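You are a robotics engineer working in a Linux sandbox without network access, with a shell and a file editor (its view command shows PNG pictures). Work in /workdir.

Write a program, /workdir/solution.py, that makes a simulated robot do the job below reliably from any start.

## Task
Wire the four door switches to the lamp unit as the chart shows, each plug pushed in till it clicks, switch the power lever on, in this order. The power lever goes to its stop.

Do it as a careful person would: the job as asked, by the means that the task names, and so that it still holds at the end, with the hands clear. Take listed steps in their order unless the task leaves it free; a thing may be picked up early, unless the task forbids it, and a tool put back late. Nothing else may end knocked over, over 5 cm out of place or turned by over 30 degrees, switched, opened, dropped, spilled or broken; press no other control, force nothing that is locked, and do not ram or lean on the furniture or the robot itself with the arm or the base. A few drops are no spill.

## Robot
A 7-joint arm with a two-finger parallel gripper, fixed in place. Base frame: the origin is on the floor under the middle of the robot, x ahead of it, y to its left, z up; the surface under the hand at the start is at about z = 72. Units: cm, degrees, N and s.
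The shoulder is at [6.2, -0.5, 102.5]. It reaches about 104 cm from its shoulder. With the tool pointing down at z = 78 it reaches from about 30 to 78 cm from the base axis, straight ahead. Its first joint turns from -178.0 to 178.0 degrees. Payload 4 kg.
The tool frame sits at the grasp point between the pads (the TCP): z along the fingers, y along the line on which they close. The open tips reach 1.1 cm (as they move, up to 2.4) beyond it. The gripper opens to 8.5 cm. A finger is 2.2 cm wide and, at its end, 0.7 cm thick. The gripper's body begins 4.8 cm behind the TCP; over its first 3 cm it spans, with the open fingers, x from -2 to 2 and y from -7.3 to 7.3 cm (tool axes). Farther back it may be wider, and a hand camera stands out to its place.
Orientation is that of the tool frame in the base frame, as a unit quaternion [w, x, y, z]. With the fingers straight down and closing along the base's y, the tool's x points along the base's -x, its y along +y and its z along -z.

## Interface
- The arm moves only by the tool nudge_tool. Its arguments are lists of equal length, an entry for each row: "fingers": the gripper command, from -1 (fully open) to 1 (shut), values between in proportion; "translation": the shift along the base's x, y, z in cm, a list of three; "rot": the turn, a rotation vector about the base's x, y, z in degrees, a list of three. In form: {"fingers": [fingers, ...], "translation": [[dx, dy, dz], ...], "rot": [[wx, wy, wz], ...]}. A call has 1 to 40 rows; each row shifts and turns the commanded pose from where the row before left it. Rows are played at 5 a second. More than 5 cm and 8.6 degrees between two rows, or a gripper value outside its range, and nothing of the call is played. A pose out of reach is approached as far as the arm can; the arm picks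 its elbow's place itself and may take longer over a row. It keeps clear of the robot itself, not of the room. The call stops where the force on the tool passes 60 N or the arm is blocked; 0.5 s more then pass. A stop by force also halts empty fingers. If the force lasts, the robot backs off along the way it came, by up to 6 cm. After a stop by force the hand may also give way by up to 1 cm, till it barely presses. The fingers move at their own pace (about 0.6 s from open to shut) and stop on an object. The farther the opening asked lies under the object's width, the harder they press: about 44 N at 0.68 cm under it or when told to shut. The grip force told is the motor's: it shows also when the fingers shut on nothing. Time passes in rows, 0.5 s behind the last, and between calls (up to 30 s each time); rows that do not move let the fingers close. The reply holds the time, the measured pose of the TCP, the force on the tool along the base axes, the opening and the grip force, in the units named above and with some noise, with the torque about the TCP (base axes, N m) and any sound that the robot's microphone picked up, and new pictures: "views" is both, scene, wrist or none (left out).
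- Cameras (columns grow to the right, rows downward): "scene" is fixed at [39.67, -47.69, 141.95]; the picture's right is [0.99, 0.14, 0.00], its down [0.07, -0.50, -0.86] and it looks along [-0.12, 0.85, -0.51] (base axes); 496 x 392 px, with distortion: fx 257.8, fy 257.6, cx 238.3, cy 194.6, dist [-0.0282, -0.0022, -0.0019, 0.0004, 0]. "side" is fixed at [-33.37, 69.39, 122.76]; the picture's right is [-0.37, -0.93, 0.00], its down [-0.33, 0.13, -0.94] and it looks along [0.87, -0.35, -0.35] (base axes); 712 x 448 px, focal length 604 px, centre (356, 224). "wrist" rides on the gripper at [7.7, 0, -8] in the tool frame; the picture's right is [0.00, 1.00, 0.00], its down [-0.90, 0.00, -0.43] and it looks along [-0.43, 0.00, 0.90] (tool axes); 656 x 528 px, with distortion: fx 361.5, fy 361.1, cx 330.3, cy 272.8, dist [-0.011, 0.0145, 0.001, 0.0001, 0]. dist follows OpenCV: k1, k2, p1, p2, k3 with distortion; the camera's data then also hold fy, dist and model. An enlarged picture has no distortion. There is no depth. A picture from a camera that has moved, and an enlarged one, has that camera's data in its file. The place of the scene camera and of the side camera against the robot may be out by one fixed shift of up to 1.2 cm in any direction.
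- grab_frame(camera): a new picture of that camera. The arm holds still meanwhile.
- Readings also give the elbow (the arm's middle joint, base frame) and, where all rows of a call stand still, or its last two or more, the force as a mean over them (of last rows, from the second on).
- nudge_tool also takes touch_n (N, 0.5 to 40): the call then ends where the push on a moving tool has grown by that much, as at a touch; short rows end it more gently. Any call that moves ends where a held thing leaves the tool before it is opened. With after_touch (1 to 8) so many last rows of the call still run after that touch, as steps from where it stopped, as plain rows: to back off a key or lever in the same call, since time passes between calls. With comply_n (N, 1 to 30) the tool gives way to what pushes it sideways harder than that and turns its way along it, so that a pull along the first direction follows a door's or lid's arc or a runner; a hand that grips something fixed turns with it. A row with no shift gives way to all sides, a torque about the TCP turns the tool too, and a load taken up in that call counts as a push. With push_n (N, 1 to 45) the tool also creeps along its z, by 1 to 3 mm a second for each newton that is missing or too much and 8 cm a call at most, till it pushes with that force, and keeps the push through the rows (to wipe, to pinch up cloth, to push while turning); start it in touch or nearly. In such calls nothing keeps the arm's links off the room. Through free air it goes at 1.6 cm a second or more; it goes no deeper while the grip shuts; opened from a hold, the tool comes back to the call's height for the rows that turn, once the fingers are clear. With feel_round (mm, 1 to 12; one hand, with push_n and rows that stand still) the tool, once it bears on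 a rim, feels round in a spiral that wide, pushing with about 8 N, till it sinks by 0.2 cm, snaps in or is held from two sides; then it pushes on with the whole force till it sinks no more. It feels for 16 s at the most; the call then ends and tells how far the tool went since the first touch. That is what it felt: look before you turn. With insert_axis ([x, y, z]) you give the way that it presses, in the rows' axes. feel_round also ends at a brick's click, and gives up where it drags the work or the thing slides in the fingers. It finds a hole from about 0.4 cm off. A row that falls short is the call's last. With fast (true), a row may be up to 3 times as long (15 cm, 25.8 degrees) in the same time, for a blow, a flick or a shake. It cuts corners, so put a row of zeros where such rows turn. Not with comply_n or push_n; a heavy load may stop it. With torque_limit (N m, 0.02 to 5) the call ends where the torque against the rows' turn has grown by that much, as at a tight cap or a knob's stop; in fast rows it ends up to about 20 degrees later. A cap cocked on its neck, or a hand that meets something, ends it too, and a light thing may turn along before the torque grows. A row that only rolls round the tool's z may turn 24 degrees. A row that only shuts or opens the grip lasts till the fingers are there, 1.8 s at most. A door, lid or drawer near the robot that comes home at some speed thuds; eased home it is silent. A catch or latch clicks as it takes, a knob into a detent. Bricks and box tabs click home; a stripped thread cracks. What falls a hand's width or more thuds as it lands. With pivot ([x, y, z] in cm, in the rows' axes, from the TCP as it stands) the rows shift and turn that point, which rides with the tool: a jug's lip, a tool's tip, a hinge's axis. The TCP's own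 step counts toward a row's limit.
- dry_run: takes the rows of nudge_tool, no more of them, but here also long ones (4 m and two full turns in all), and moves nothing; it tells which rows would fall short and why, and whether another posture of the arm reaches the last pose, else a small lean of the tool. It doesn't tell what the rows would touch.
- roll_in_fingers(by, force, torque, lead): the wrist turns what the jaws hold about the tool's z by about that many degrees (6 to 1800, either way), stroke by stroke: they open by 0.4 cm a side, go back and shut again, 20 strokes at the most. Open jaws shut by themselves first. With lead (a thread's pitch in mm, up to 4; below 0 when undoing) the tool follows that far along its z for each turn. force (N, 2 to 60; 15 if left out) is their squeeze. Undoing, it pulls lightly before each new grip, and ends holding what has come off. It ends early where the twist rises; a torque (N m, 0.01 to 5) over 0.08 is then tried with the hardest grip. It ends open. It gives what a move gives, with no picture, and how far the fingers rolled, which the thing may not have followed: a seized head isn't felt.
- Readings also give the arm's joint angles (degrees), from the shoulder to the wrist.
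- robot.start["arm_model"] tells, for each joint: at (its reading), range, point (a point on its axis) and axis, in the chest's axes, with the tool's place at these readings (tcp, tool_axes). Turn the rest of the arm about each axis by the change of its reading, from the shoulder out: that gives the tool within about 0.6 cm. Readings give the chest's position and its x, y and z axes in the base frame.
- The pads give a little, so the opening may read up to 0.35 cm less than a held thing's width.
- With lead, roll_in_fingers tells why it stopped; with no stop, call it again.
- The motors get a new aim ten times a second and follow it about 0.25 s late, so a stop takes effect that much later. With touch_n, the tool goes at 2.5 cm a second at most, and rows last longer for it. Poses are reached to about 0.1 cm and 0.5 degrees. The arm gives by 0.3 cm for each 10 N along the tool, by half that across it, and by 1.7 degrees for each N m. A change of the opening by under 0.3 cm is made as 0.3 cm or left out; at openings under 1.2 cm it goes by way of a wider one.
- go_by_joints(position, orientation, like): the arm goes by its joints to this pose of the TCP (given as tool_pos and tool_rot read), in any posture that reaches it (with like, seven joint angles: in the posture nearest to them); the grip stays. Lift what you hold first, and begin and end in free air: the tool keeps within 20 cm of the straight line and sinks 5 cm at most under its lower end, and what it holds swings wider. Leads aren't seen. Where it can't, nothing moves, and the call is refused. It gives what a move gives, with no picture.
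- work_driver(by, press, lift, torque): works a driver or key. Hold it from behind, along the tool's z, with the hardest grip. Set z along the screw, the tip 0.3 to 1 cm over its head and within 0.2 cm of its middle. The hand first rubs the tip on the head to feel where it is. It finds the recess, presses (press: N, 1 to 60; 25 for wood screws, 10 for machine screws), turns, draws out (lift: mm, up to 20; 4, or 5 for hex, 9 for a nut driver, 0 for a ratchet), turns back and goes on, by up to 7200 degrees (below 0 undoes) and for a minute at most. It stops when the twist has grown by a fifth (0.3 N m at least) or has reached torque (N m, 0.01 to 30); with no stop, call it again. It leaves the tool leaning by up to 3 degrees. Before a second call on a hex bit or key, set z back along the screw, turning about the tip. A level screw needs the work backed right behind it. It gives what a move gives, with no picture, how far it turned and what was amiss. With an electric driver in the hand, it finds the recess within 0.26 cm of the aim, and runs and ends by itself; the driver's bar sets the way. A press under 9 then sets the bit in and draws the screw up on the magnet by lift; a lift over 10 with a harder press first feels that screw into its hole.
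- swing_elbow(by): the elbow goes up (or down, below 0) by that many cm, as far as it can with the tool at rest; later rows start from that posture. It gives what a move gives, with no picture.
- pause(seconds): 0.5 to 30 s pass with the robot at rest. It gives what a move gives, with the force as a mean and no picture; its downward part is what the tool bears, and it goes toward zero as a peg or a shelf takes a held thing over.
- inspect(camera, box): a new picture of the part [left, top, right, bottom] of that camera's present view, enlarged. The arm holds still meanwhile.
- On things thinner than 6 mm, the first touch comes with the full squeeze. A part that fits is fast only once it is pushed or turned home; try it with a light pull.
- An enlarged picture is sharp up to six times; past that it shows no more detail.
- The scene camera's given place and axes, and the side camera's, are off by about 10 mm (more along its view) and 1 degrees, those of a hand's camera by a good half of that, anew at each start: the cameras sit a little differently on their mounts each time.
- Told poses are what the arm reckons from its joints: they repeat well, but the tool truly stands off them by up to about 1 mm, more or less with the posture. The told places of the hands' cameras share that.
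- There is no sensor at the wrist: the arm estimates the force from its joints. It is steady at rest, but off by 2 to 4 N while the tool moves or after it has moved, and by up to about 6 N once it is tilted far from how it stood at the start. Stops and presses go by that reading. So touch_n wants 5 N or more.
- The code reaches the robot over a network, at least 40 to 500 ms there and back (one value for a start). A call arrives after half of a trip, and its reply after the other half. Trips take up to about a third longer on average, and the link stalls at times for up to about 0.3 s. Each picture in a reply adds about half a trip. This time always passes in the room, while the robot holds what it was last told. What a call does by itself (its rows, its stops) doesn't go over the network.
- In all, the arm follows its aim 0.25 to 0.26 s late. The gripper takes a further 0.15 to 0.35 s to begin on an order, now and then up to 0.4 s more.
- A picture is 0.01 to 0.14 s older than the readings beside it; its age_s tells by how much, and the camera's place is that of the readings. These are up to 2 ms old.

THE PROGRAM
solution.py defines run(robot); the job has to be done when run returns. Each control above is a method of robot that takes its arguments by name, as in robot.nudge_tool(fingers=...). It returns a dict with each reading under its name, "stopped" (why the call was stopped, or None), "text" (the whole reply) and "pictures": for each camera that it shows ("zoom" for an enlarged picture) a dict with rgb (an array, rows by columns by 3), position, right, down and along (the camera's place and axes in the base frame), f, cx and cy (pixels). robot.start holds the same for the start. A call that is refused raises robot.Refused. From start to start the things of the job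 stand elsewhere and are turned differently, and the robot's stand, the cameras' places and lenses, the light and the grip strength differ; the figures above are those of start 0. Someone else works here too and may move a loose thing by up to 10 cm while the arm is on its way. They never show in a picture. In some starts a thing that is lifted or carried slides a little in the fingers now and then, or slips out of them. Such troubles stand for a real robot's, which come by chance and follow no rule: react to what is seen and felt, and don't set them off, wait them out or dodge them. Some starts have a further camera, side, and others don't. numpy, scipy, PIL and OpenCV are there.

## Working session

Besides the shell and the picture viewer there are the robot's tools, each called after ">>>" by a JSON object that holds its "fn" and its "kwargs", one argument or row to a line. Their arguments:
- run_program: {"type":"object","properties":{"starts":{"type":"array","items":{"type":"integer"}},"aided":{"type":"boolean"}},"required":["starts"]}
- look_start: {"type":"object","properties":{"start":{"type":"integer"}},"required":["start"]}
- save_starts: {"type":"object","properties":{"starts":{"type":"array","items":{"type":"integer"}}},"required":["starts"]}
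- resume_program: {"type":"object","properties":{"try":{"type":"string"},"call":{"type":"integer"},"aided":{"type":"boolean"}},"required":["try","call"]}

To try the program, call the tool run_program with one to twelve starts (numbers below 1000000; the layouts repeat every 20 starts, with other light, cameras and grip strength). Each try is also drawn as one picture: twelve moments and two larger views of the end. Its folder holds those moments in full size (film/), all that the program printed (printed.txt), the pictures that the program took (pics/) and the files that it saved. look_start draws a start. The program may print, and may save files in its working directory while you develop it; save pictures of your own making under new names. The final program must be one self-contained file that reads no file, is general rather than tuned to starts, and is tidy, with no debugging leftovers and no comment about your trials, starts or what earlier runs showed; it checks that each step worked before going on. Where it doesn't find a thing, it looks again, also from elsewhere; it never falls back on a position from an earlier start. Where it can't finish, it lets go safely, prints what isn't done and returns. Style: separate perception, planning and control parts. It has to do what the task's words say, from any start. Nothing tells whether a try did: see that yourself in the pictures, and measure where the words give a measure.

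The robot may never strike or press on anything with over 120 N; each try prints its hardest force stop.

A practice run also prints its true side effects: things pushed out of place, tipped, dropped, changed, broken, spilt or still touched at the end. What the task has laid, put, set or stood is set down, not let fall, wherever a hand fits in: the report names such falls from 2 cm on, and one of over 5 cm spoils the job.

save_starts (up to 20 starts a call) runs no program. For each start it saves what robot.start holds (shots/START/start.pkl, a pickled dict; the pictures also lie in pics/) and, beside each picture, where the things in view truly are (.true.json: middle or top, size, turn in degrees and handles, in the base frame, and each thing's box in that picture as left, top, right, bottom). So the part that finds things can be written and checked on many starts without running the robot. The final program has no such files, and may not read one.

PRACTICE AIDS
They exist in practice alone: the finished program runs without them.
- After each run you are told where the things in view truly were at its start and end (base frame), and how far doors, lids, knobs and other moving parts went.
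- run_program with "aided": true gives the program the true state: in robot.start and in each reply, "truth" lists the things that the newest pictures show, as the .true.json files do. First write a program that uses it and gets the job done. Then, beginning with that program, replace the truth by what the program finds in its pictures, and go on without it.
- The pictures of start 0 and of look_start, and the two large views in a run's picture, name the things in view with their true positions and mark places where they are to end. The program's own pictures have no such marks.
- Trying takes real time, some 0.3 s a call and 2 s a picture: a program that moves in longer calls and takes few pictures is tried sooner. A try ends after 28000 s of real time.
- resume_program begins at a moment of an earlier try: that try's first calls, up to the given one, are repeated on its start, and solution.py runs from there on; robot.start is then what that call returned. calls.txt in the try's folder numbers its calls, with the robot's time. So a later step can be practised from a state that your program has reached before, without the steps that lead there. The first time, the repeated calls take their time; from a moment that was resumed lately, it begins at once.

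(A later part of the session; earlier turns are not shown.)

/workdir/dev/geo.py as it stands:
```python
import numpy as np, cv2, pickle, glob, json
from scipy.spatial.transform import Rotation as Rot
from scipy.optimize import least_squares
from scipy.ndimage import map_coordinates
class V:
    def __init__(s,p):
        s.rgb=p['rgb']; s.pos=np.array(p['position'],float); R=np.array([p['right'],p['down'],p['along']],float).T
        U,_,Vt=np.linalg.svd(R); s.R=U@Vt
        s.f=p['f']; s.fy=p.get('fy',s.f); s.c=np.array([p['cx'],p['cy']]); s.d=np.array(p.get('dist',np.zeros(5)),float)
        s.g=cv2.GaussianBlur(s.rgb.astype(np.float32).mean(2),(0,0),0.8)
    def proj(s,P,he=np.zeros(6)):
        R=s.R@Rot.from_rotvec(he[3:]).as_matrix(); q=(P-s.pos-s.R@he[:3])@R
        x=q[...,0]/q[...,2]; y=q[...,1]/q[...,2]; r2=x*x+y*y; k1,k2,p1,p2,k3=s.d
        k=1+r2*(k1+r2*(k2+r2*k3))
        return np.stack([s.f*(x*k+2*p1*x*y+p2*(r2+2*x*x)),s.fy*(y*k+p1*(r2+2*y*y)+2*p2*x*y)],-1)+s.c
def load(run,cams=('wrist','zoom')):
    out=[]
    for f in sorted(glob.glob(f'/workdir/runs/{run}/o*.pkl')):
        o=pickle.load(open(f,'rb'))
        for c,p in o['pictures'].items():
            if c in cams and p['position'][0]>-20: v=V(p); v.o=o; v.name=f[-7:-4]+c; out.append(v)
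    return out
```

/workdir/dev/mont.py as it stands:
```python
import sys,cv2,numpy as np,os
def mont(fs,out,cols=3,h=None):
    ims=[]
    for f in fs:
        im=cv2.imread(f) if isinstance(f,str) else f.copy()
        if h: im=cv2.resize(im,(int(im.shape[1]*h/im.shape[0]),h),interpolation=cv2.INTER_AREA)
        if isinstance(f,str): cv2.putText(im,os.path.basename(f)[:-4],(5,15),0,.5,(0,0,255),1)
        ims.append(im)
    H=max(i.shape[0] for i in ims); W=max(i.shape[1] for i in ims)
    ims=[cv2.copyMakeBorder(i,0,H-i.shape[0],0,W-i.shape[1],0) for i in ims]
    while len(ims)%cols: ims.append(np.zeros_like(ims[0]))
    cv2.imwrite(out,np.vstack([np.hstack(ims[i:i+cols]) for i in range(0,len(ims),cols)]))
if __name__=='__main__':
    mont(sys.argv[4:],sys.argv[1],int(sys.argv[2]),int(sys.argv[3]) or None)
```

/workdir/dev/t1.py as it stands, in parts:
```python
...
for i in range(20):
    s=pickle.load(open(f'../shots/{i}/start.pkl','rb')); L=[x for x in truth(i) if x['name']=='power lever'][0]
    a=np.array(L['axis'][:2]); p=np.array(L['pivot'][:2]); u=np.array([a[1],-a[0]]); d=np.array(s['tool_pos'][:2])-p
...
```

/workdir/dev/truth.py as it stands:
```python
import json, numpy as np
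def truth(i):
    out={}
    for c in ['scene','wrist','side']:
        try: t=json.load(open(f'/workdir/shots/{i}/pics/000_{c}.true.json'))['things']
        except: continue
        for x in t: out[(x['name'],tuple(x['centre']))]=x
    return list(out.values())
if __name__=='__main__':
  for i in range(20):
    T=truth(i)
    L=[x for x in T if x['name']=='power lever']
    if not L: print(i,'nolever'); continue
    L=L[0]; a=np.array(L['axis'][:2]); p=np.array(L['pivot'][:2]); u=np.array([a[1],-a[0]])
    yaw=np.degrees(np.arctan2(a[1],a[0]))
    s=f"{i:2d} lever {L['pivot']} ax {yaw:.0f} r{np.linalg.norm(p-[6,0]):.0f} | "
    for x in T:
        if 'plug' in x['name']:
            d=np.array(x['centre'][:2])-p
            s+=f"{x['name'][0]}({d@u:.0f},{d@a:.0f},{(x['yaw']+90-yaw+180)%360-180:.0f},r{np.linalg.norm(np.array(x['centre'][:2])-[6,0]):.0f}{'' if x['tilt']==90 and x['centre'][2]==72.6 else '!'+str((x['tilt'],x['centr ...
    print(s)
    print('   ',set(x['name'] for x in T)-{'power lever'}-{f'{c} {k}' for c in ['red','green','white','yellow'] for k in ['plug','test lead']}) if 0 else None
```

View /workdir/dev/a.png

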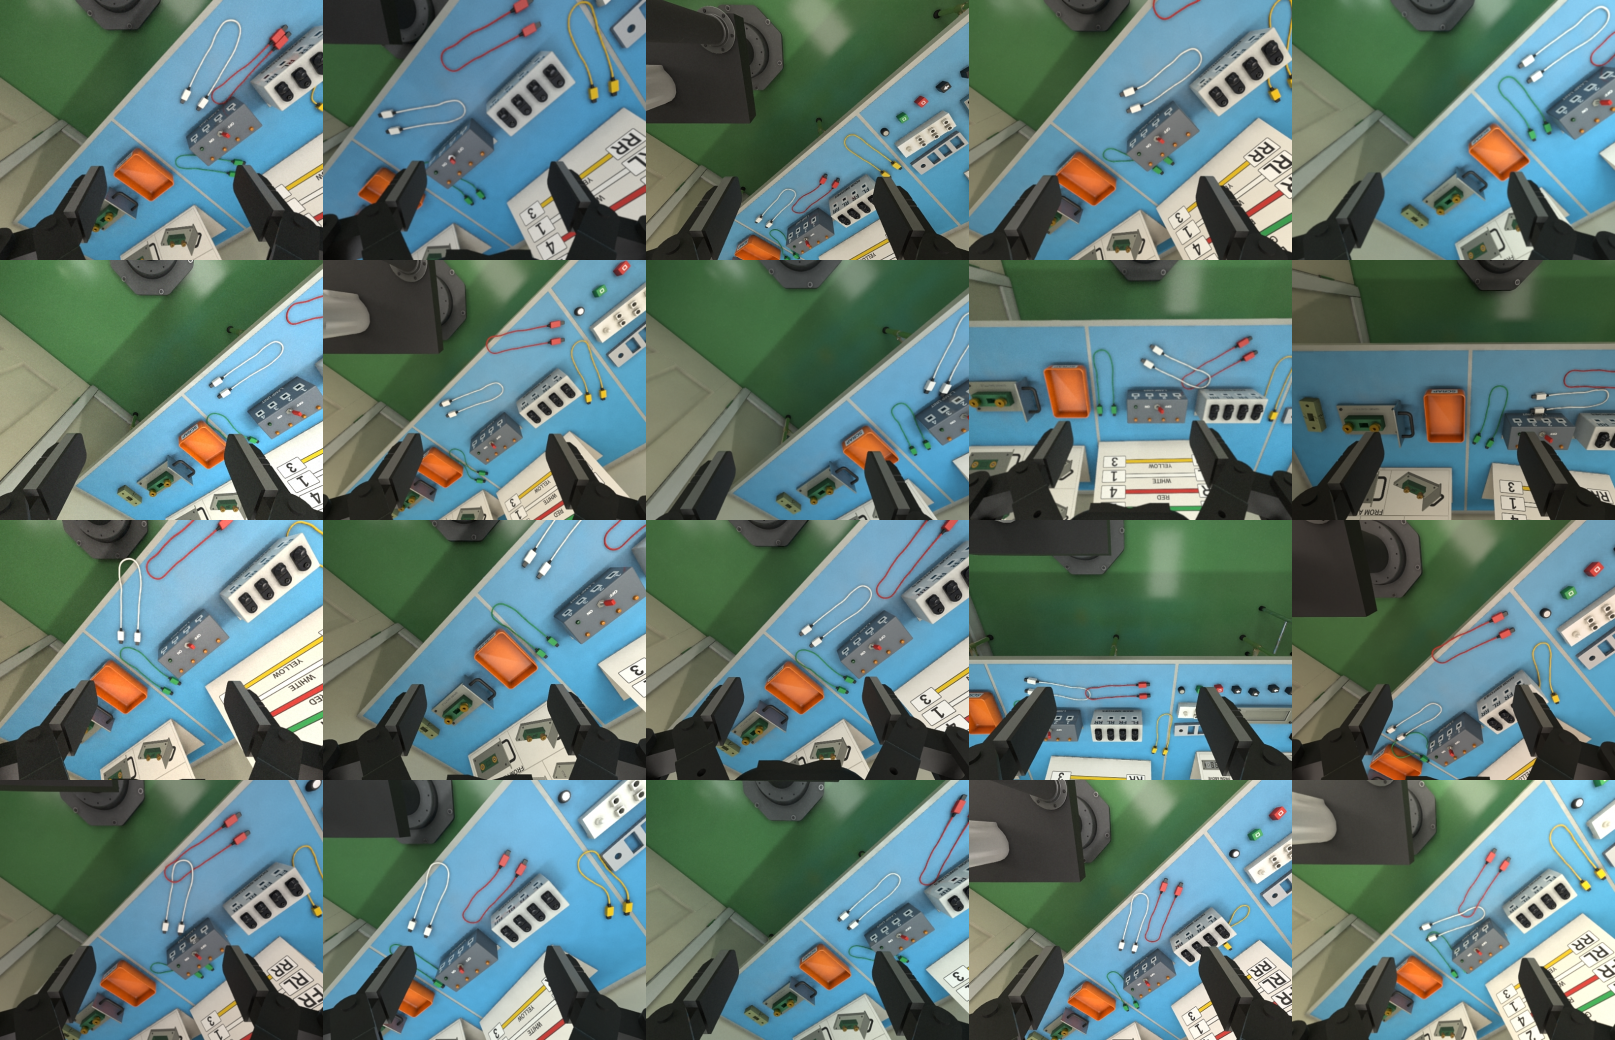

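```bash
cd /workdir/dev; head -c 1500 ../runs/008_start29/calls.txt; echo; cat ../runs/008_start29/pics/003_wrist.json; echo; cat > t2.py <<'E'
from geo import *
np.set_printoptions(suppress=True,precision=2,linewidth=200)
for s in (21,22,23,24,25,26,27,28,29,33,39):
    vs=load(f'007_start{s}'); out=[]
    tb=[]
    for v in vs:
        h=cv2.cvtColor(v.rgb.astype(np.float32)/255,cv2.COLOR_RGB2HSV); m=(abs(h[...,0]-205)<20)&(h[...,1]>.35)&(h[...,2]>.3)
        if m.mean()>.1: tb.append(np.median(h[m],0))
    tb=np.array(tb); print(s,'table',tb.min(0),tb.max(0))
    line=''
    for v in vs[13:]:
        T=[t for t in v.o['truth'] if 'plug' in t['name']]
        T=sorted(T,key=lambda t:np.linalg.norm(np.array(t['centre'])-v.o['tool_pos']))[:1]
        for t in T:
            a=np.radians(t['yaw']+90); d=np.array([np.cos(a),np.sin(a),0]); h=cv2.cvtColor(cv2.GaussianBlur(v.rgb,(0,0),1.5).astype(np.float32)/255,cv2.COLOR_RGB2HSV)
            px=v.proj(np.array(t['centre'])-.6*d+[0,0,.65]).astype(int)
            if 0<px[0]<650 and 0<px[1]<520: line+=f" {t['name'][0]}{h[px[1],px[0]]}"
    print('   ',line)
E
python3 t2.py
```

```text
1 13.2 s go_by_joints
2 15.8 s nudge_tool
3 17.1 s nudge_tool
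4 19.3 s nudge_tool
5 22.2 s nudge_tool
6 23.8 s nudge_tool
7 25.3 s nudge_tool
8 26.6 s nudge_tool
9 28.6 s nudge_tool
10 31.2 s nudge_tool
11 33.1 s nudge_tool


21 table [197.8   0.4   0.6] [198.21   0.54   0.72]
     w[35.74  0.2   0.91] w[32.73  0.19  0.89] y[42.8   0.86  0.75] g[125.75   0.57   0.5 ]
22 table [199.71   0.42   0.64] [200.34   0.57   0.78]
     w[40.71  0.12  0.9 ] r[3.75 0.63 0.79] r[3.18 0.63 0.82] g[129.35   0.59   0.51]
23 table [201.18   0.46   0.61] [201.98   0.61   0.78]
     w[52.    0.07  0.83] w[60.    0.05  0.97] y[47.48  0.82  0.67] g[131.64   0.59   0.45]
24 table [197.14   0.41   0.73] [197.74   0.56   0.92]
     w[60.    0.03  1.  ] w[60.    0.04  1.  ] y[46.64  0.83  0.99] g[124.76   0.52   0.47]
25 table [201.87   0.44   0.64] [203.33   0.59   0.82]
     w[33.    0.09  0.88] r[2.34 0.58 0.86] g[131.51   0.55   0.52]
26 table [196.29   0.42   0.65] [196.67   0.57   0.78]
     w[52.73  0.13  0.96] r[5.16 0.61 0.82] y[46.67  0.85  0.75] g[127.5    0.57   0.55]
27 table [202.29   0.48   0.52] [203.33   0.63   0.65]
     w[60.    0.03  0.75] r[310.59   0.17   0.39] g[133.78   0.61   0.47]
28 table [199.81   0.43   0.66] [200.71   0.58   0.82]
     w[46.36  0.1   0.9 ] w[48.    0.08  0.96] y[46.    0.84  0.84] g[130.     0.6    0.47]
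29 table [202.14   0.46   0.61] [203.13   0.61   0.76]
     w[48.    0.05  0.83] r[1.97 0.6  0.8 ] y[46.3   0.77  0.82] g[132.97   0.6    0.49]
33 table [200.79   0.46   0.66] [201.63   0.6    0.77]
     w[55.71  0.06  0.93] w[82.5   0.04  0.82] g[132.14   0.61   0.54]
39 table [200.41   0.45   0.58] [201.13   0.59   0.69]
     w[45.71  0.1   0.79] w[48.    0.09  0.86] y[46.96  0.85  0.74] g[130.59   0.6    0.44]cat: ../runs/008_start29/pics/003_wrist.json: No such file or directory
```

```bash
mkdir -p /workdir/src; cd /workdir/src; cat > p0_common.py <<'E'
"""Wire four door switches to a lamp unit as the chart shows, then switch the power on.

Lengths are in cm, angles in degrees, forces in N. The work is done in the bench frame: its
origin is on the table under the middle of the lamp unit's front, x to the right, y away from
the robot, z up. A yaw is counted from +y, anticlockwise.
"""
from dataclasses import dataclass, field, replace
from functools import cached_property
from itertools import combinations, product

import cv2
import numpy as np
from scipy.ndimage import map_coordinates
from scipy.optimize import least_squares, linear_sum_assignment
from scipy.spatial.transform import Rotation as Rot

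# ======================================================================================
# The parts' sizes, and geometry
# ======================================================================================

COLOURS = ("white", "red", "yellow", "green")
TABLE_Z = 72.0                              # rough height of the table in the base frame

BOX_SIZE = (16.8, 8.0, 7.2)                 # both boxes: width, depth, height
SOCKET_X = np.array([-6.0, -2.0, 2.0, 6.0])
SOCKET_Z = 4.2
LAMP_ROW = (6.5, 7.6)                       # y and z of the four lamps on the lamp unit
SWITCH_ROW = (4.2, 8.0)                     # y and z of the four switches on the door box
LEVER_PIVOT = np.array([0.0, 2.33, 7.4])
FITTINGS_TOP = 10.3                         # top of the lever and of the plungers

BODY = (1.6, 2.6, 1.3)                      # a plug's body: width, length, height
NOSE = (1.0, 1.2, 0.76)
BOOT_LENGTH = 1.1
NOSE_TIP = BODY[1] / 2 + NOSE[1]            # from the middle of the body
BOOT_END = BODY[1] / 2 + BOOT_LENGTH
CORD_LENGTH = 36.0                          # between the boots
CORD_RADIUS = 0.22

CAMERA_PLACE = np.array([7.7, 0.0, -8.05])  # in the tool frame
CAMERA_AXIS = np.array([-0.429, 0.0, 0.9033])
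SHOULDER = np.array([6.0, 0.0, 102.5])      # in the base frame
TOOL_LENGTH = 31.0                          # from the wrist's centre to the TCP

UP = np.array([0.0, 0.0, 1.0])
FLAT = np.array([1.0, 1.0, 0.0])
FINGERS_DOWN = Rot.from_euler("ZY", [90, 180], degrees=True)


class GiveUp(Exception):
    """The job cannot go on."""


def vec(x, y, z=0.0):
    return np.array([x, y, z], float)


def norm(v):
    return np.linalg.norm(v, axis=-1)


def wrap(angle):
    return (angle + 180.0) % 360.0 - 180.0


def ahead(yaw):
    a = np.radians(yaw)
    return np.stack([-np.sin(a), np.cos(a), 0.0 * a], -1)


def yaw_of(direction):
    direction = np.asarray(direction)
    return np.degrees(np.arctan2(-direction[..., 0], direction[..., 1]))


def ramp(value, zero, one):
    return np.clip((value - zero) / (one - zero), 0.0, 1.0)


def attitude(yaw=0.0, pitch=0.0, roll=0.0):
    """Turn about z, then lean about the thing's own y (roll) and x (pitch, nose up)."""
    return Rot.from_euler("ZYX", [yaw, roll, pitch], degrees=True)


def corners(low, high):
    return np.array(list(product(*zip(low, high))), float)


@dataclass(frozen=True)
class Frame:
    """An upright frame, given in its parent."""
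    origin: np.ndarray
    yaw: float

    @cached_property
    def rot(self):
        return attitude(self.yaw)

    def outer(self, points):
        return np.asarray(points) @ self.rot.as_matrix().T + self.origin

    def inner(self, points):
        return (np.asarray(points) - self.origin) @ self.rot.as_matrix()


@dataclass(frozen=True)
class Pose:
    """A pose of the tool. With all angles zero the fingers point down, the camera on the robot's side."""
    pos: np.ndarray
    yaw: float = 0.0
    pitch: float = 0.0
    roll: float = 0.0

    @cached_property
    def rot(self):
        return attitude(self.yaw, self.pitch, self.roll) * FINGERS_DOWN

    def outer(self, points):
        return np.asarray(points) @ self.rot.as_matrix().T + self.pos

    def inner(self, points):
        return (np.asarray(points) - self.pos) @ self.rot.as_matrix()

    def moved(self, shift):
        return replace(self, pos=self.pos + shift)

    def at_height(self, z):
        return replace(self, pos=vec(self.pos[0], self.pos[1], z))


@dataclass(frozen=True)
class Plug:
    """A plug's pose: the middle of its body, and the way its nose points."""
    pos: np.ndarray
    yaw: float = 0.0
    pitch: float = 0.0
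    roll: float = 0.0
    match: float = 0.0

    @cached_property
    def axes(self):
        return attitude(self.yaw, self.pitch, self.roll).as_matrix()

    def along(self, distance):
        return self.pos + np.multiply.outer(distance, self.axes[:, 1])

    @property
    def on_side(self):
        return abs(self.roll) > 45


def fingertip_reach(opening):
    """How far the fingertips stand beyond the TCP."""
    return 2.44 - 1.34 * (max(opening - 0.8, 0.0) / 7.7) ** 2


def finger_outline(opening):
    """One finger and its linkage as rows of (half-width in x, inner y, outer y, z), from the tip back."""
    y, tip = opening / 2, fingertip_reach(opening)
    return np.array([(1.1, y, y + 0.7, tip), (1.1, y, y + 1.4, tip - 1.8), (1.35, y, y + 1.6, tip - 3.7),
                     (1.95, y, y + 3.0, tip - 4.5), (1.95, y, y + 3.3, tip - 5.4),
                     (2.0, 0.0, 6.6 + opening / 12, -6.6), (2.0, 0.0, 6.6 + opening / 12, -7.8)])


@dataclass
class Station:
    """Where the fixed things stand. The boxes' frames are given in the bench frame."""
    frame: Frame
    boxes: dict = field(default_factory=dict)
    edge: float = 0.0                       # y of the table's front edge
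    mount: np.ndarray = field(default_factory=lambda: np.zeros(6))   # the hand camera's mounting error

    def socket(self, box, index):
        return self.boxes[box].outer(vec(SOCKET_X[index], 0.0, SOCKET_Z))

    def solids(self):
        """The boxes and their fittings as (low, high) corners."""
        width, depth, height = BOX_SIZE
        solids = []
        for name, box in self.boxes.items():
            half = 2.2 if name == "lamp" else 7.2
            for low, high in (((-width / 2, 0, 0), (width / 2, depth, height)),
                              ((-half, 1.4, height), (half, 4.4, FITTINGS_TOP))):
                points = box.outer(corners(low, high))
                solids.append((points.min(0), points.max(0)))
        return solids

    def row_span(self):
        """The x of the left and of the right end of the two boxes together."""
        xs = [box.origin[0] for box in self.boxes.values()]
        return min(xs) - BOX_SIZE[0] / 2, max(xs) + BOX_SIZE[0] / 2


E
cat > p1_view.py <<'E'
# ======================================================================================
# Perception: pictures
# ======================================================================================

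def colour_maps(rgb):
    """How much each pixel looks like the table, like each lead, orange or black (0 to 1)."""
    image = cv2.GaussianBlur(rgb.astype(np.float32) / 255.0, (0, 0), 0.7)
    hue, sat, val = cv2.split(cv2.cvtColor(image, cv2.COLOR_RGB2HSV))

    def hue_near(middle, half, soft):
        return ramp(np.abs(wrap(hue - middle)), half + soft, half)

    blue = (np.abs(hue - 202) < 14) & (sat > 0.33) & (val > 0.35)
    val = val / (np.median(val[blue]) if blue.mean() > 0.02 else 0.7)
    lit = ramp(val, 0.12, 0.22)
    return {
        "table": hue_near(202, 14, 8) * ramp(sat, 0.24, 0.34) * ramp(val, 0.3, 0.45),
        "red": hue_near(356, 15, 6) * ramp(sat, 0.25, 0.45) * lit,
        "orange": hue_near(26, 9, 4) * ramp(sat, 0.45, 0.6) * lit,
        "yellow": hue_near(52, 15, 5) * ramp(sat, 0.33, 0.55) * lit,
        "green": hue_near(135, 28, 14) * ramp(sat, 0.25, 0.42) * lit,
        "white": ramp(sat, 0.36, 0.22) * ramp(val, 0.55, 0.8),
        "black": ramp(val, 0.75, 0.55) * np.maximum(ramp(sat, 0.45, 0.3), ramp(val, 0.3, 0.2)),
    }


@dataclass(frozen=True)
class Shot:
    """A picture of the hand camera as it came, with the hand's place in the base frame."""
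    picture: dict
    tool_pos: np.ndarray
    tool_rot: Rot
    opening: float


class View:
    """A shot with its camera placed in the bench frame."""

    def __init__(self, shot, station):
        self.shot, self.station = shot, station
        picture = shot.picture
        self.rgb = picture["rgb"]
        self.size = np.array(self.rgb.shape[1::-1])
        told = Rot.from_matrix(np.array([picture["right"], picture["down"], picture["along"]], float).T)
        self.pos = station.frame.inner(np.asarray(picture["position"]) + told.apply(station.mount[:3]))
        self.axes = (station.frame.rot.inv() * told * Rot.from_rotvec(station.mount[3:])).as_matrix()
        self.focal = np.array([picture["f"], picture.get("fy", picture["f"])], float)
        self.centre = np.array([picture["cx"], picture["cy"]], float)
        self.dist = np.array(picture.get("dist", np.zeros(5)), float)

    @cached_property
    def maps(self):
        return colour_maps(self.rgb)

    @cached_property
    def grey(self):
        return cv2.cvtColor(self.rgb, cv2.COLOR_RGB2GRAY).astype(np.float32)

    def project(self, points):
        local = (np.asarray(points) - self.pos) @ self.axes
        depth = np.maximum(local[..., 2], 0.3)
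        x, y = local[..., 0] / depth, local[..., 1] / depth
        k1, k2, p1, p2, _ = self.dist
        near = x * x + y * y < 2.5
        r2 = (x * x + y * y) * near
        gain = 1 + r2 * (k1 + r2 * k2)
        bent = np.stack([x * gain + near * (2 * p1 * x * y + p2 * (r2 + 2 * x * x)),
                         y * gain + near * (2 * p2 * x * y + p1 * (r2 + 2 * y * y))], -1)
        return bent * self.focal + self.centre

    def scale(self, point):
        """Pixels to a cm at that point."""
        return self.focal[0] / max((point - self.pos) @ self.axes[:, 2], 0.3)

    def sample(self, image, points):
        """The image's values at a grid of points in space; zero outside of the picture."""
        pixels = self.project(points).astype(np.float32)
        return cv2.remap(image, pixels[..., 0], pixels[..., 1], cv2.INTER_LINEAR)

    def paint(self, mask, points):
        hull = cv2.convexHull(np.clip(self.project(points), -2e4, 2e4).round().astype(np.int32))
        cv2.fillConvexPoly(mask, hull, 1)

    @cached_property
    def fingers(self):
        """Mask of the pixels that the hand itself covers."""
        mask = np.zeros(self.rgb.shape[:2], np.uint8)
        outline = finger_outline(self.shot.opening)
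        for side, pair in product((-1, 1), zip(outline[:-1], outline[1:])):
            local = np.concatenate([corners((-x, side * inner, z), (x, side * outer, z))
                                    for x, inner, outer, z in pair])
            self.paint(mask, self.station.frame.inner(self.shot.tool_pos + self.shot.tool_rot.apply(local)))
        return mask

    @cached_property
    def clear(self):
        """1 where neither the hand nor a box is in the picture, else 0."""
        mask = cv2.dilate(self.fingers, np.ones((21, 21), np.uint8))
        for low, high in self.station.solids():
            self.paint(mask, corners(low, high))
        return (1 - mask).astype(np.float32)


class Sheet:
    """A grid of points on a plane, to lay pictures out on."""

    def __init__(self, origin, across, upward, span_u, span_v, step):
        self.step = step
        self.low = np.array([span_u[0], span_v[0]], float)
        u, v = np.meshgrid(np.arange(*span_u, step), np.arange(*span_v, step))
        self.points = origin + u[..., None] * across + v[..., None] * upward

    @classmethod
    def level(cls, span_x, span_y, z, step):
        return cls(vec(0, 0, z), vec(1, 0), vec(0, 1), span_x, span_y, step)

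    @classmethod
    def front(cls, box, span_x, span_z, step):
        return cls(box.origin, box.rot.apply([1, 0, 0]), UP, span_x, span_z, step)

    def place(self, cells):
        """The plane's own coordinates of (column, row) pairs."""
        return self.low + np.asarray(cells) * self.step

    def read(self, image, places, outside=0.0):
        cells = (np.asarray(places)[..., :2] - self.low) / self.step
        return map_coordinates(image, [cells[..., 1], cells[..., 0]], order=1, cval=outside)

    def disc(self, diameter):
        size = int(diameter / self.step) // 2 * 2 + 1
        return cv2.getStructuringElement(cv2.MORPH_ELLIPSE, (size, size))

    def blobs(self, mask, smallest, largest):
        _, _, stats, middles = cv2.connectedComponentsWithStats(mask.astype(np.uint8))
        areas = stats[1:, cv2.CC_STAT_AREA] * self.step ** 2
        return self.place(middles[1:][(areas >= smallest) & (areas <= largest)])


E
cat > p2_station.py <<'E'
# ======================================================================================
# Perception: the bench, the boxes and the chart
# ======================================================================================

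def find_bench(shots):
    """A frame on the table's front edge, straight in front of the robot; None if no edge shows."""
    base = Station(Frame(vec(0, 0, TABLE_Z), 0.0))
    sheet = Sheet.level((-110, 110), (-110, 110), 0.0, 0.5)
    for shot in shots:
        view = View(shot, base)
        blue = (view.sample(view.maps["table"], sheet.points) > 0.5).astype(np.uint8)
        blue = cv2.morphologyEx(blue, cv2.MORPH_OPEN, sheet.disc(2.5))
        points = sheet.points[(blue > 0) & (norm(sheet.points) < 100)]
        if len(points) < 1500:
            continue
        yaws = np.arange(-180.0, 180.0, 0.5)
        depths = points[::3] @ ahead(yaws).T
        edges = np.percentile(depths, 0.2, axis=0)
        on_edge = (depths < edges + 1.5).sum(0) * (edges > 10)
        best = on_edge.argmax()
        if on_edge[best] > 100:
            return Frame(ahead(yaws[best]) * edges[best] + TABLE_Z * UP, yaws[best])
    return None


def row_of_four(places):
    """The middle and the yaw of four places that stand in a row as the sockets do, or None."""
    best, found = 0.9, None
    for first, last in combinations(sorted(places, key=lambda p: p[0]), 2):
        length = norm(last - first)
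        if abs(length - np.ptp(SOCKET_X)) > 1.2 or abs(last[1] - first[1]) > 0.5 * length:
            continue
        wanted = np.linspace(first, last, 4)
        miss = norm(wanted[:, None] - places[None]).min(1).max()
        if miss < best:
            across = last - first
            best, found = miss, (wanted.mean(0), np.degrees(np.arctan2(across[1], across[0])))
    return found


def find_boxes(view):
    """Rough frames of the boxes in view: the lamp unit by its lamps, the door box by its switches."""
    boxes = {}
    for name, mark, (y, z), width, area in (("lamp", "orange", LAMP_ROW, 0.3, (0.25, 2.5)),
                                            ("door", "black", SWITCH_ROW, 1.3, (6.0, 18.0))):
        sheet = Sheet.level((-60, 60), (-10, 60), z, 0.12)
        mask = (view.sample(view.maps[mark] * view.clear, sheet.points) > 0.5).astype(np.uint8)
        if name == "door":
            mask = cv2.morphologyEx(mask, cv2.MORPH_CLOSE, sheet.disc(0.4))
        row = row_of_four(sheet.blobs(cv2.morphologyEx(mask, cv2.MORPH_OPEN, sheet.disc(width)), *area))
        if row is not None:
            boxes[name] = Frame(vec(*row[0]) - y * ahead(row[1]), row[1])
    return boxes


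def hole_contrast(sheet, light):
    """How much darker than its frame a socket's hole would be at each cell."""
    def mean(width, height):
        return cv2.blur(light, (int(width / sheet.step) | 1, int(height / sheet.step) | 1))

    return (mean(2.1, 1.9) * 3.99 - mean(1.4, 1.2) * 1.68) / 2.31 - mean(0.9, 0.7)


def hole_middle(sheet, light, rough):
    """The middle of the dark hole near that place on the sheet, or None."""
    for _ in range(3):
        offset = np.abs(sheet.place(np.stack(np.indices(light.shape)[::-1], -1)) - rough)
        core = (offset < (0.35, 0.28)).all(-1)
        window = (offset < (0.8, 0.68)).all(-1)
        rim = (offset < (1.0, 0.9)).all(-1) & ~window
        if not core.any() or light[rim].min() <= 0:
            return None
        dark, bright = np.median(light[core]), np.median(light[rim])
        if bright < 1.2 * dark:
            return None
        weight = ramp(light, 0.35 * dark + 0.65 * bright, 0.65 * dark + 0.35 * bright) * window
        rows, columns = np.indices(light.shape)
        rough = sheet.place([np.average(columns, weights=weight), np.average(rows, weights=weight)])
    return rough if 0.6 < weight.sum() * sheet.step ** 2 < 1.6 else None


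def find_sockets(view, box, slack):
    """Where the box's sockets show, on the front that its frame gives: {index: point}."""
    sheet = Sheet.front(box, (-9 - slack, 9 + slack), (SOCKET_Z - 2 - slack, SOCKET_Z + 2 + slack), 0.05)
    light = view.sample(view.grey * (1 - view.fingers), sheet.points)
    seen = cv2.erode((light > 0).astype(np.uint8), sheet.disc(2.4))
    contrast = hole_contrast(sheet, np.log(light + 10)) * seen
    eased = cv2.dilate(contrast, sheet.disc(0.5))
    steps = np.arange(-slack, slack, 0.1)
    shifts = np.stack(np.meshgrid(steps, steps), -1).reshape(-1, 1, 2)
    places = np.stack([SOCKET_X, np.full(4, SOCKET_Z)], -1) + shifts
    best = places[(sheet.read(eased, places) + 0.1 * sheet.read(contrast, places)).sum(1).argmax()]
    holes = {index: hole_middle(sheet, light, place) for index, place in enumerate(best)}
    return {index: box.outer(vec(hole[0], 0, hole[1])) for index, hole in holes.items() if hole is not None}


def centred_on_lamp(station):
    """The same station with the bench frame moved to the lamp unit."""
    lamp = station.boxes["lamp"]
    boxes = {name: Frame(lamp.inner(box.origin), box.yaw - lamp.yaw) for name, box in station.boxes.items()}
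    frame = Frame(station.frame.outer(lamp.origin), station.frame.yaw + lamp.yaw)
    return Station(frame, boxes, lamp.inner(vec(0, station.edge))[1], station.mount)


def adjust(station, sightings):
    """Fit the boxes' frames, the table's height and the camera's mount to sightings of the sockets."""
    def varied(change):
        boxes = {name: Frame(box.origin + vec(x, y, change[6]), box.yaw + yaw)
                 for (name, box), (x, y, yaw) in zip(station.boxes.items(), change[7:].reshape(-1, 3))}
        return replace(station, boxes=boxes, mount=station.mount + change[:6])

    def misses(change):
        trial, rows = varied(change), []
        for shot, name, pixels in sightings:
            view = View(shot, trial)
            points = {index: trial.socket(name, index) for index in pixels}
            rows += [(view.project(points[i]) - pixels[i]) / view.scale(points[i]) for i in pixels]
        return np.concatenate(rows)

    def with_priors(change):
        mount = (station.mount + change[:6]) / [0.6, 0.6, 0.6, 0.012, 0.012, 0.012]
        return np.concatenate([misses(change), 0.02 * mount, 0.02 * change[6:7], 0.001 * change[7:]])

    change = np.zeros(7 + 3 * len(station.boxes))
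    for softness in (0.3, 0.04):
        change = least_squares(with_priors, change, loss="cauchy", f_scale=softness, x_scale="jac").x
    return centred_on_lamp(varied(change)), np.percentile(np.abs(misses(change)), 80)


def calibrate(station, shots):
    """Refine the station from (box, shot) pairs, frontal shots first; also tells the misfit in cm."""
    for batch, slack in ((shots[:2], 1.9), (shots, 1.3), (shots, 0.4)):
        sightings = []
        for name, shot in batch:
            view = View(shot, station)
            holes = find_sockets(view, station.boxes[name], slack)
            if len(holes) >= 2:
                sightings.append((shot, name, {index: view.project(point) for index, point in holes.items()}))
        if not sightings:
            return station, np.inf
        station, misfit = adjust(station, sightings)
    enough = all(sum(name == box for _, name, _ in sightings) >= 2 for box in station.boxes)
    return station, misfit if enough else np.inf


def glyph(ink):
    """The writing in a patch (positive where inked), cut out and brought to a standard size."""
    ink = ramp(ink, *np.percentile(ink, (30, 97)) + (0, 1e-3)).astype(np.float32)
    _, labels, stats, _ = cv2.connectedComponentsWithStats((ink > 0.5).astype(np.uint8))
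    tall = np.flatnonzero(stats[1:, cv2.CC_STAT_HEIGHT] > 0.3 * ink.shape[0]) + 1
    if not len(tall):
        return np.zeros(32 * 32)
    rows, columns = np.nonzero(np.isin(labels, tall))
    cut = cv2.resize(ink[rows.min():rows.max() + 1, columns.min():columns.max() + 1], (32, 32))
    cut = cv2.GaussianBlur(cut, (0, 0), 1.0).ravel()
    cut -= cut.mean()
    return cut / (norm(cut) + 1e-6)


def socket_labels(view, name):
    """The writing over each of a box's sockets."""
    labels = []
    for x in SOCKET_X:
        sheet = Sheet.front(view.station.boxes[name], (x - 1.6, x + 1.6), (5.35, 7.05), 0.04)
        light = view.sample(view.grey, sheet.points)[::-1]
        labels.append(glyph(light if name == "lamp" else -light))
    return np.array(labels)


def chart_cells(light):
    """The outlined cells in an upright picture of the chart, each as its four corners."""
    paper = cv2.morphologyEx(light, cv2.MORPH_CLOSE, np.ones((15, 15), np.uint8))
    outlines, _ = cv2.findContours((light > 0.8 * paper).astype(np.uint8), cv2.RETR_LIST, cv2.CHAIN_APPROX_NONE)
    cells = []
    for outline in outlines:
        area = cv2.contourArea(outline, oriented=True)
        if not -12000 < area < -1200:
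            continue
        points = outline[:, 0].astype(np.float32)
        quad = np.array([points[(points @ way).argmax()] for way in ((-1, -1), (1, -1), (1, 1), (-1, 1))])
        aspect = norm(quad[1] - quad[0]) / max(norm(quad[3] - quad[0]), 1.0)
        if 1.2 < aspect < 3.2 and 0.85 < cv2.contourArea(quad) / -area < 1.05:
            cells.append(quad)
    return cells


def read_chart(view, labels):
    """The wiring as {colour: {box: socket index}}, or None if the chart does not read clearly."""
    sheet = Sheet(vec(0, 27, 0), vec(1, 0), vec(0, 0.45, 0.89), (-45, 22), (-4, 36), 0.07)
    light = view.sample(view.grey, sheet.points)[::-1].copy()
    cells = sorted(chart_cells(light), key=lambda quad: quad[:, 0].mean())
    rows = []
    for left, right in combinations(cells, 2):
        top, bottom = left[1] - left[0], left[2] - left[3]
        width, gap = norm(top), right.mean(0) - left.mean(0)
        sideways = abs(top[0] * gap[1] - top[1] * gap[0] + bottom[0] * gap[1] - bottom[1] * gap[0]) / (2 * width)
        if 3 * width < gap[0] < 6 * width and sideways < 0.3 * width:
            rows.append((left, right))
    if len(rows) != 4:
        return None

    bars = np.array([np.linspace(left[1:3].mean(0), right[[0, 3]].mean(0), 30)[5:-5] for left, right in rows])
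    shares = [map_coordinates(view.sample(view.maps[colour], sheet.points)[::-1], [bars[..., 1], bars[..., 0]],
                              order=1).mean(1) for colour in COLOURS]
    colours = [COLOURS[index] for index in np.argmax(shares, 0)]
    if len(set(colours)) != 4:
        return None

    wiring = {colour: {} for colour in colours}
    upright = np.float32([(-6, -4), (86, -4), (86, 48), (-6, 48)])
    for column, name in enumerate(("door", "lamp")):
        written = np.array([glyph(-cv2.warpPerspective(light, cv2.getPerspectiveTransform(row[column], upright),
                                                       (80, 44))) for row in rows])
        likeness = written @ labels[name].T
        _, sockets = linear_sum_assignment(-likeness)
        if likeness[range(4), sockets].min() < 0.55:
            return None
        for colour, index in zip(colours, sockets):
            wiring[colour][name] = int(index)
    return wiring


E
cd ../dev; cat > lib.py <<'E'
import glob,pickle,sys,types,numpy as np
np.set_printoptions(suppress=True,precision=2,linewidth=200)
S=types.ModuleType('S'); sys.modules['S']=S
for f in sorted(glob.glob('/workdir/src/p*.py')): exec(compile(open(f).read(),f,'exec'),S.__dict__)
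globals().update({k:v for k,v in S.__dict__.items() if not k.startswith('__')})
def shot(o,cam='wrist',pose=None):
    p=pose or o; q=p['tool_rot']
    return Shot(o['pictures'][cam],np.array(p['tool_pos']),Rot.from_quat([q[1],q[2],q[3],q[0]]),p['grip_width'])
def O(run,n): return pickle.load(open(f'/workdir/runs/{run}/o{n:02d}.pkl','rb'))
OLD=(21,22,23,24,25,26,27,28,29,33,39)
E
cat > t3.py <<'E'
from lib import *
from truth import truth
import time
for i in range(20):
    s=pickle.load(open(f'../shots/{i}/start.pkl','rb')); L=[x for x in truth(i) if x['name']=='power lever'][0]
    t=time.time(); F=find_bench([shot(s)])
    print(i,F and (F.yaw+90,F.inner(L['pivot'])),round(time.time()-t,2),end=' | ')
print()
sts={}
for s in OLD:
    run=f'007_start{s}'; st0=pickle.load(open(f'../shots/{s%20}/start.pkl','rb'))
    st=Station(find_bench([shot(st0)])); o=O(run,0); L=[x for x in o['truth'] if x['name']=='power lever'][0]
    t=time.time(); b=find_boxes(View(shot(o),st))
    if len(b)<2: print(s,'missing',b); continue
    st=centred_on_lamp(replace(st,boxes=b)); r0=st.frame.inner(L['pivot']); d0=st.boxes['door']
    shots=[(n,shot(O(run,k))) for n,k in (('lamp',4),('door',7),('lamp',3),('lamp',5),('door',6),('door',8))]
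    st,mis=calibrate(st,shots); sts[s]=st
    print(s,r0,d0.origin,round(d0.yaw,1),'->',st.frame.inner(L['pivot']),round(st.frame.origin[2],2),round(st.frame.yaw,2),st.boxes['door'].origin,round(st.boxes['door'].yaw,2),'edge',round(st.edge,1),st.mount[:3],np.degrees(st.mount[3:]),round(mis,3),[len(find_sockets(View(sh,st),st.boxes[n],.4)) for n,sh in shots],round(time.time()-t,1))
    labels={n:socket_labels(View(sh,st),n) for n,sh in shots[:2]}
    print('    ',read_chart(View(shot(O(run,1)),st),labels))
pickle.dump(sts,open('sts.pkl','wb'))
E
python3 t3.py
```

```text
0 (np.float64(45.0), array([10.04, 20.51,  7.4 ])) 0.2 | 1 (np.float64(44.5), array([ 4.56, 20.61,  7.4 ])) 0.17 | 2 (np.float64(44.5), array([14.4 , 21.17,  7.4 ])) 0.13 | 3 (np.float64(45.0), array([15.06, 20.79,  7.4 ])) 0.15 | 4 (np.float64(45.0), array([ 0.  , 20.86,  7.4 ])) 0.15 | 5 (np.float64(44.5), array([ 9.45, 20.75,  7.4 ])) 0.14 | 6 (np.float64(45.0), array([ 5.02, 19.73,  7.4 ])) 0.17 | 7 (np.float64(44.5), array([ 9.34, 19.56,  7.4 ])) 0.12 | 8 (np.float64(0.5), array([ 0.54, 20.54,  7.4 ])) 0.16 | 9 (np.float64(0.5), array([ 0.54, 20.88,  7.4 ])) 0.15 | 10 (np.float64(45.0), array([ 5.02, 21.14,  7.4 ])) 0.16 | 11 (np.float64(44.5), array([ 4.52, 20.29,  7.4 ])) 0.15 | 12 (np.float64(45.0), array([10.04, 21.57,  7.4 ])) 0.14 | 13 (np.float64(-0.5), array([-0.59, 21.25,  7.4 ])) 0.16 | 14 (np.float64(45.0), array([10.04, 20.51,  7.4 ])) 0.13 | 15 None 0.14 | 16 (np.float64(45.5), array([10.47, 21.1 ,  7.4 ])) 0.18 | 17 (np.float64(44.5), array([ 9.45, 20.49,  7.4 ])) 0.15 | 18 (np.float64(44.5), array([ 4.48, 20.84,  7.4 ])) 0.16 | 19 (np.float64(44.5), array([-0.43, 19.76,  7.4 ])) 0.16 | 
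21 [-0.34  2.41  7.4 ] [-21.85  -0.35   0.  ] 0.2 -> [-0.12  2.27  7.4 ] 72.0 -45.58 [-21.99  -0.21   0.  ] -0.04 edge -18.3 [ 0.01 -0.14  0.05] [-0.14  0.17  0.38] 0.018 [4, 4, 4, 4, 4, 4] 2.1
     None
22 [0.06 1.95 7.4 ] [-21.68  -0.4    0.  ] 0.3 -> [-0.07  2.24  7.39] 72.01 -45.06 [-22.02  -0.01   0.  ] 0.01 edge -18.9 [-0.03 -0.34 -0.46] [ 0.19  0.06 -0.19] 0.012 [4, 4, 4, 4, 4, 4] 2.6
     None
23 [0.19 1.73 7.4 ] [-22.23  -0.5    0.  ] 0.2 -> [0.16 2.25 7.39] 72.01 -44.59 [-22.01   0.14   0.  ] -0.06 edge -18.6 [-0.01 -0.18  0.54] [ 0.48 -0.11 -0.16] 0.017 [4, 4, 4, 4, 4, 4] 2.6
     None
24 [-0.59  2.57  7.4 ] [-21.58  -0.27   0.  ] -0.1 -> [-0.13  2.3   7.37] 72.03 -45.17 [-21.99  -0.06   0.  ] 0.01 edge -18.6 [ 0.37 -0.12 -0.43] [-0.23  0.31  0.25] 0.012 [4, 4, 4, 4, 4, 4] 2.7
     None
25 [-0.58  2.23  7.4 ] [-22.07  -0.36   0.  ] -0.1 -> [-0.01  2.22  7.3 ] 72.1 -45.56 [-21.98  -0.19   0.  ] 0.01 edge -18.4 [0.32 0.39 0.28] [0.52 0.18 0.47] 0.015 [4, 4, 4, 4, 4, 4] 1.9
     None
26 [0.25 2.74 7.4 ] [-21.29  -0.23   0.  ] -0.2 -> [0.1  2.34 7.45] 71.95 -44.9 [-22.01   0.05   0.  ] -0.04 edge -17.3 [ 0.    0.26 -0.9 ] [0.13 0.12 0.1 ] 0.018 [4, 4, 4, 4, 4, 4] 2.2
     None
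27 [-0.74  3.21  7.4 ] [-21.98  -0.24   0.  ] -0.2 -> [-0.08  2.27  7.31] 72.09 -45.09 [-22.    -0.03   0.  ] -0.02 edge -17.2 [0.22 0.34 0.53] [-0.5   0.49 -0.18] 0.015 [4, 4, 4, 4, 4, 4] 2.7
     None
28 [-0.06  2.26  7.4 ] [-21.63  -0.36   0.  ] 0.4 -> [0.08 2.25 7.31] 72.09 -90.07 [-21.99  -0.02   0.  ] -0.02 edge -18.3 [ 0.16  0.11 -0.49] [ 0.45  0.07 -0.31] 0.009 [4, 4, 4, 4, 4, 4] 2.6
     {'green': {'door': 0, 'lamp': 1}, 'red': {'door': 1, 'lamp': 3}, 'white': {'door': 2, 'lamp': 0}, 'yellow': {'door': 3, 'lamp': 2}}
29 [-0.45  3.16  7.4 ] [-21.75  -0.28   0.  ] -0.1 -> [-0.17  2.34  7.28] 72.12 -90.5 [-21.97  -0.2    0.  ] 0.02 edge -18.5 [-0.05  0.39  0.02] [-0.34  0.41  0.38] 0.024 [4, 4, 4, 4, 4, 4] 2.6
     None
33 [0.44 2.79 7.4 ] [-22.    -0.35   0.  ] -0.1 -> [0.05 2.21 7.31] 72.09 -89.97 [-22.    -0.03   0.  ] -0.02 edge -19.0 [-0.06  0.57  0.49] [ 0.16 -0.37  0.06] 0.01 [4, 4, 4, 4, 4, 4] 2.7
     None
39 [-0.04  1.93  7.4 ] [-22.01  -0.43   0.  ] 0.3 -> [0.01 2.24 7.37] 72.03 -45.06 [-22.01  -0.04   0.  ] 0.01 edge -17.5 [ 0.06 -0.39  0.23] [-0.   -0.11  0.11] 0.009 [4, 4, 4, 4, 4, 4] 2.5
     None
```

```bash
cd /workdir/dev; cat > t4.py <<'E'
from lib import *
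from mont import mont
sts=pickle.load(open('sts.pkl','rb')); ims=[]
for s in (21,22,23,26,29,33):
    run=f'007_start{s}'; st=sts[s]; view=View(shot(O(run,1)),st)
    sheet = Sheet(vec(0, 27, 0), vec(1, 0), vec(0, 0.45, 0.89), (-45, 22), (-4, 36), 0.07)
    light = view.sample(view.grey, sheet.points)[::-1].copy()
    im=cv2.cvtColor(light.astype(np.uint8),cv2.COLOR_GRAY2BGR)
    for q in chart_cells(light): cv2.polylines(im,[q.astype(np.int32)],True,(0,0,255),2)
    for j,(n,k) in enumerate((('lamp',4),('door',7))):
        L=socket_labels(View(shot(O(run,k)),st),n)
        for i,g in enumerate(L): im[j*40:j*40+32,i*40:i*40+32]=np.clip(128+g.reshape(32,32,1)*2500,0,255)
    ims.append(im)
mont(ims,'a.png',2,480)
E
python3 t4.py
```

```text
(no output)
```

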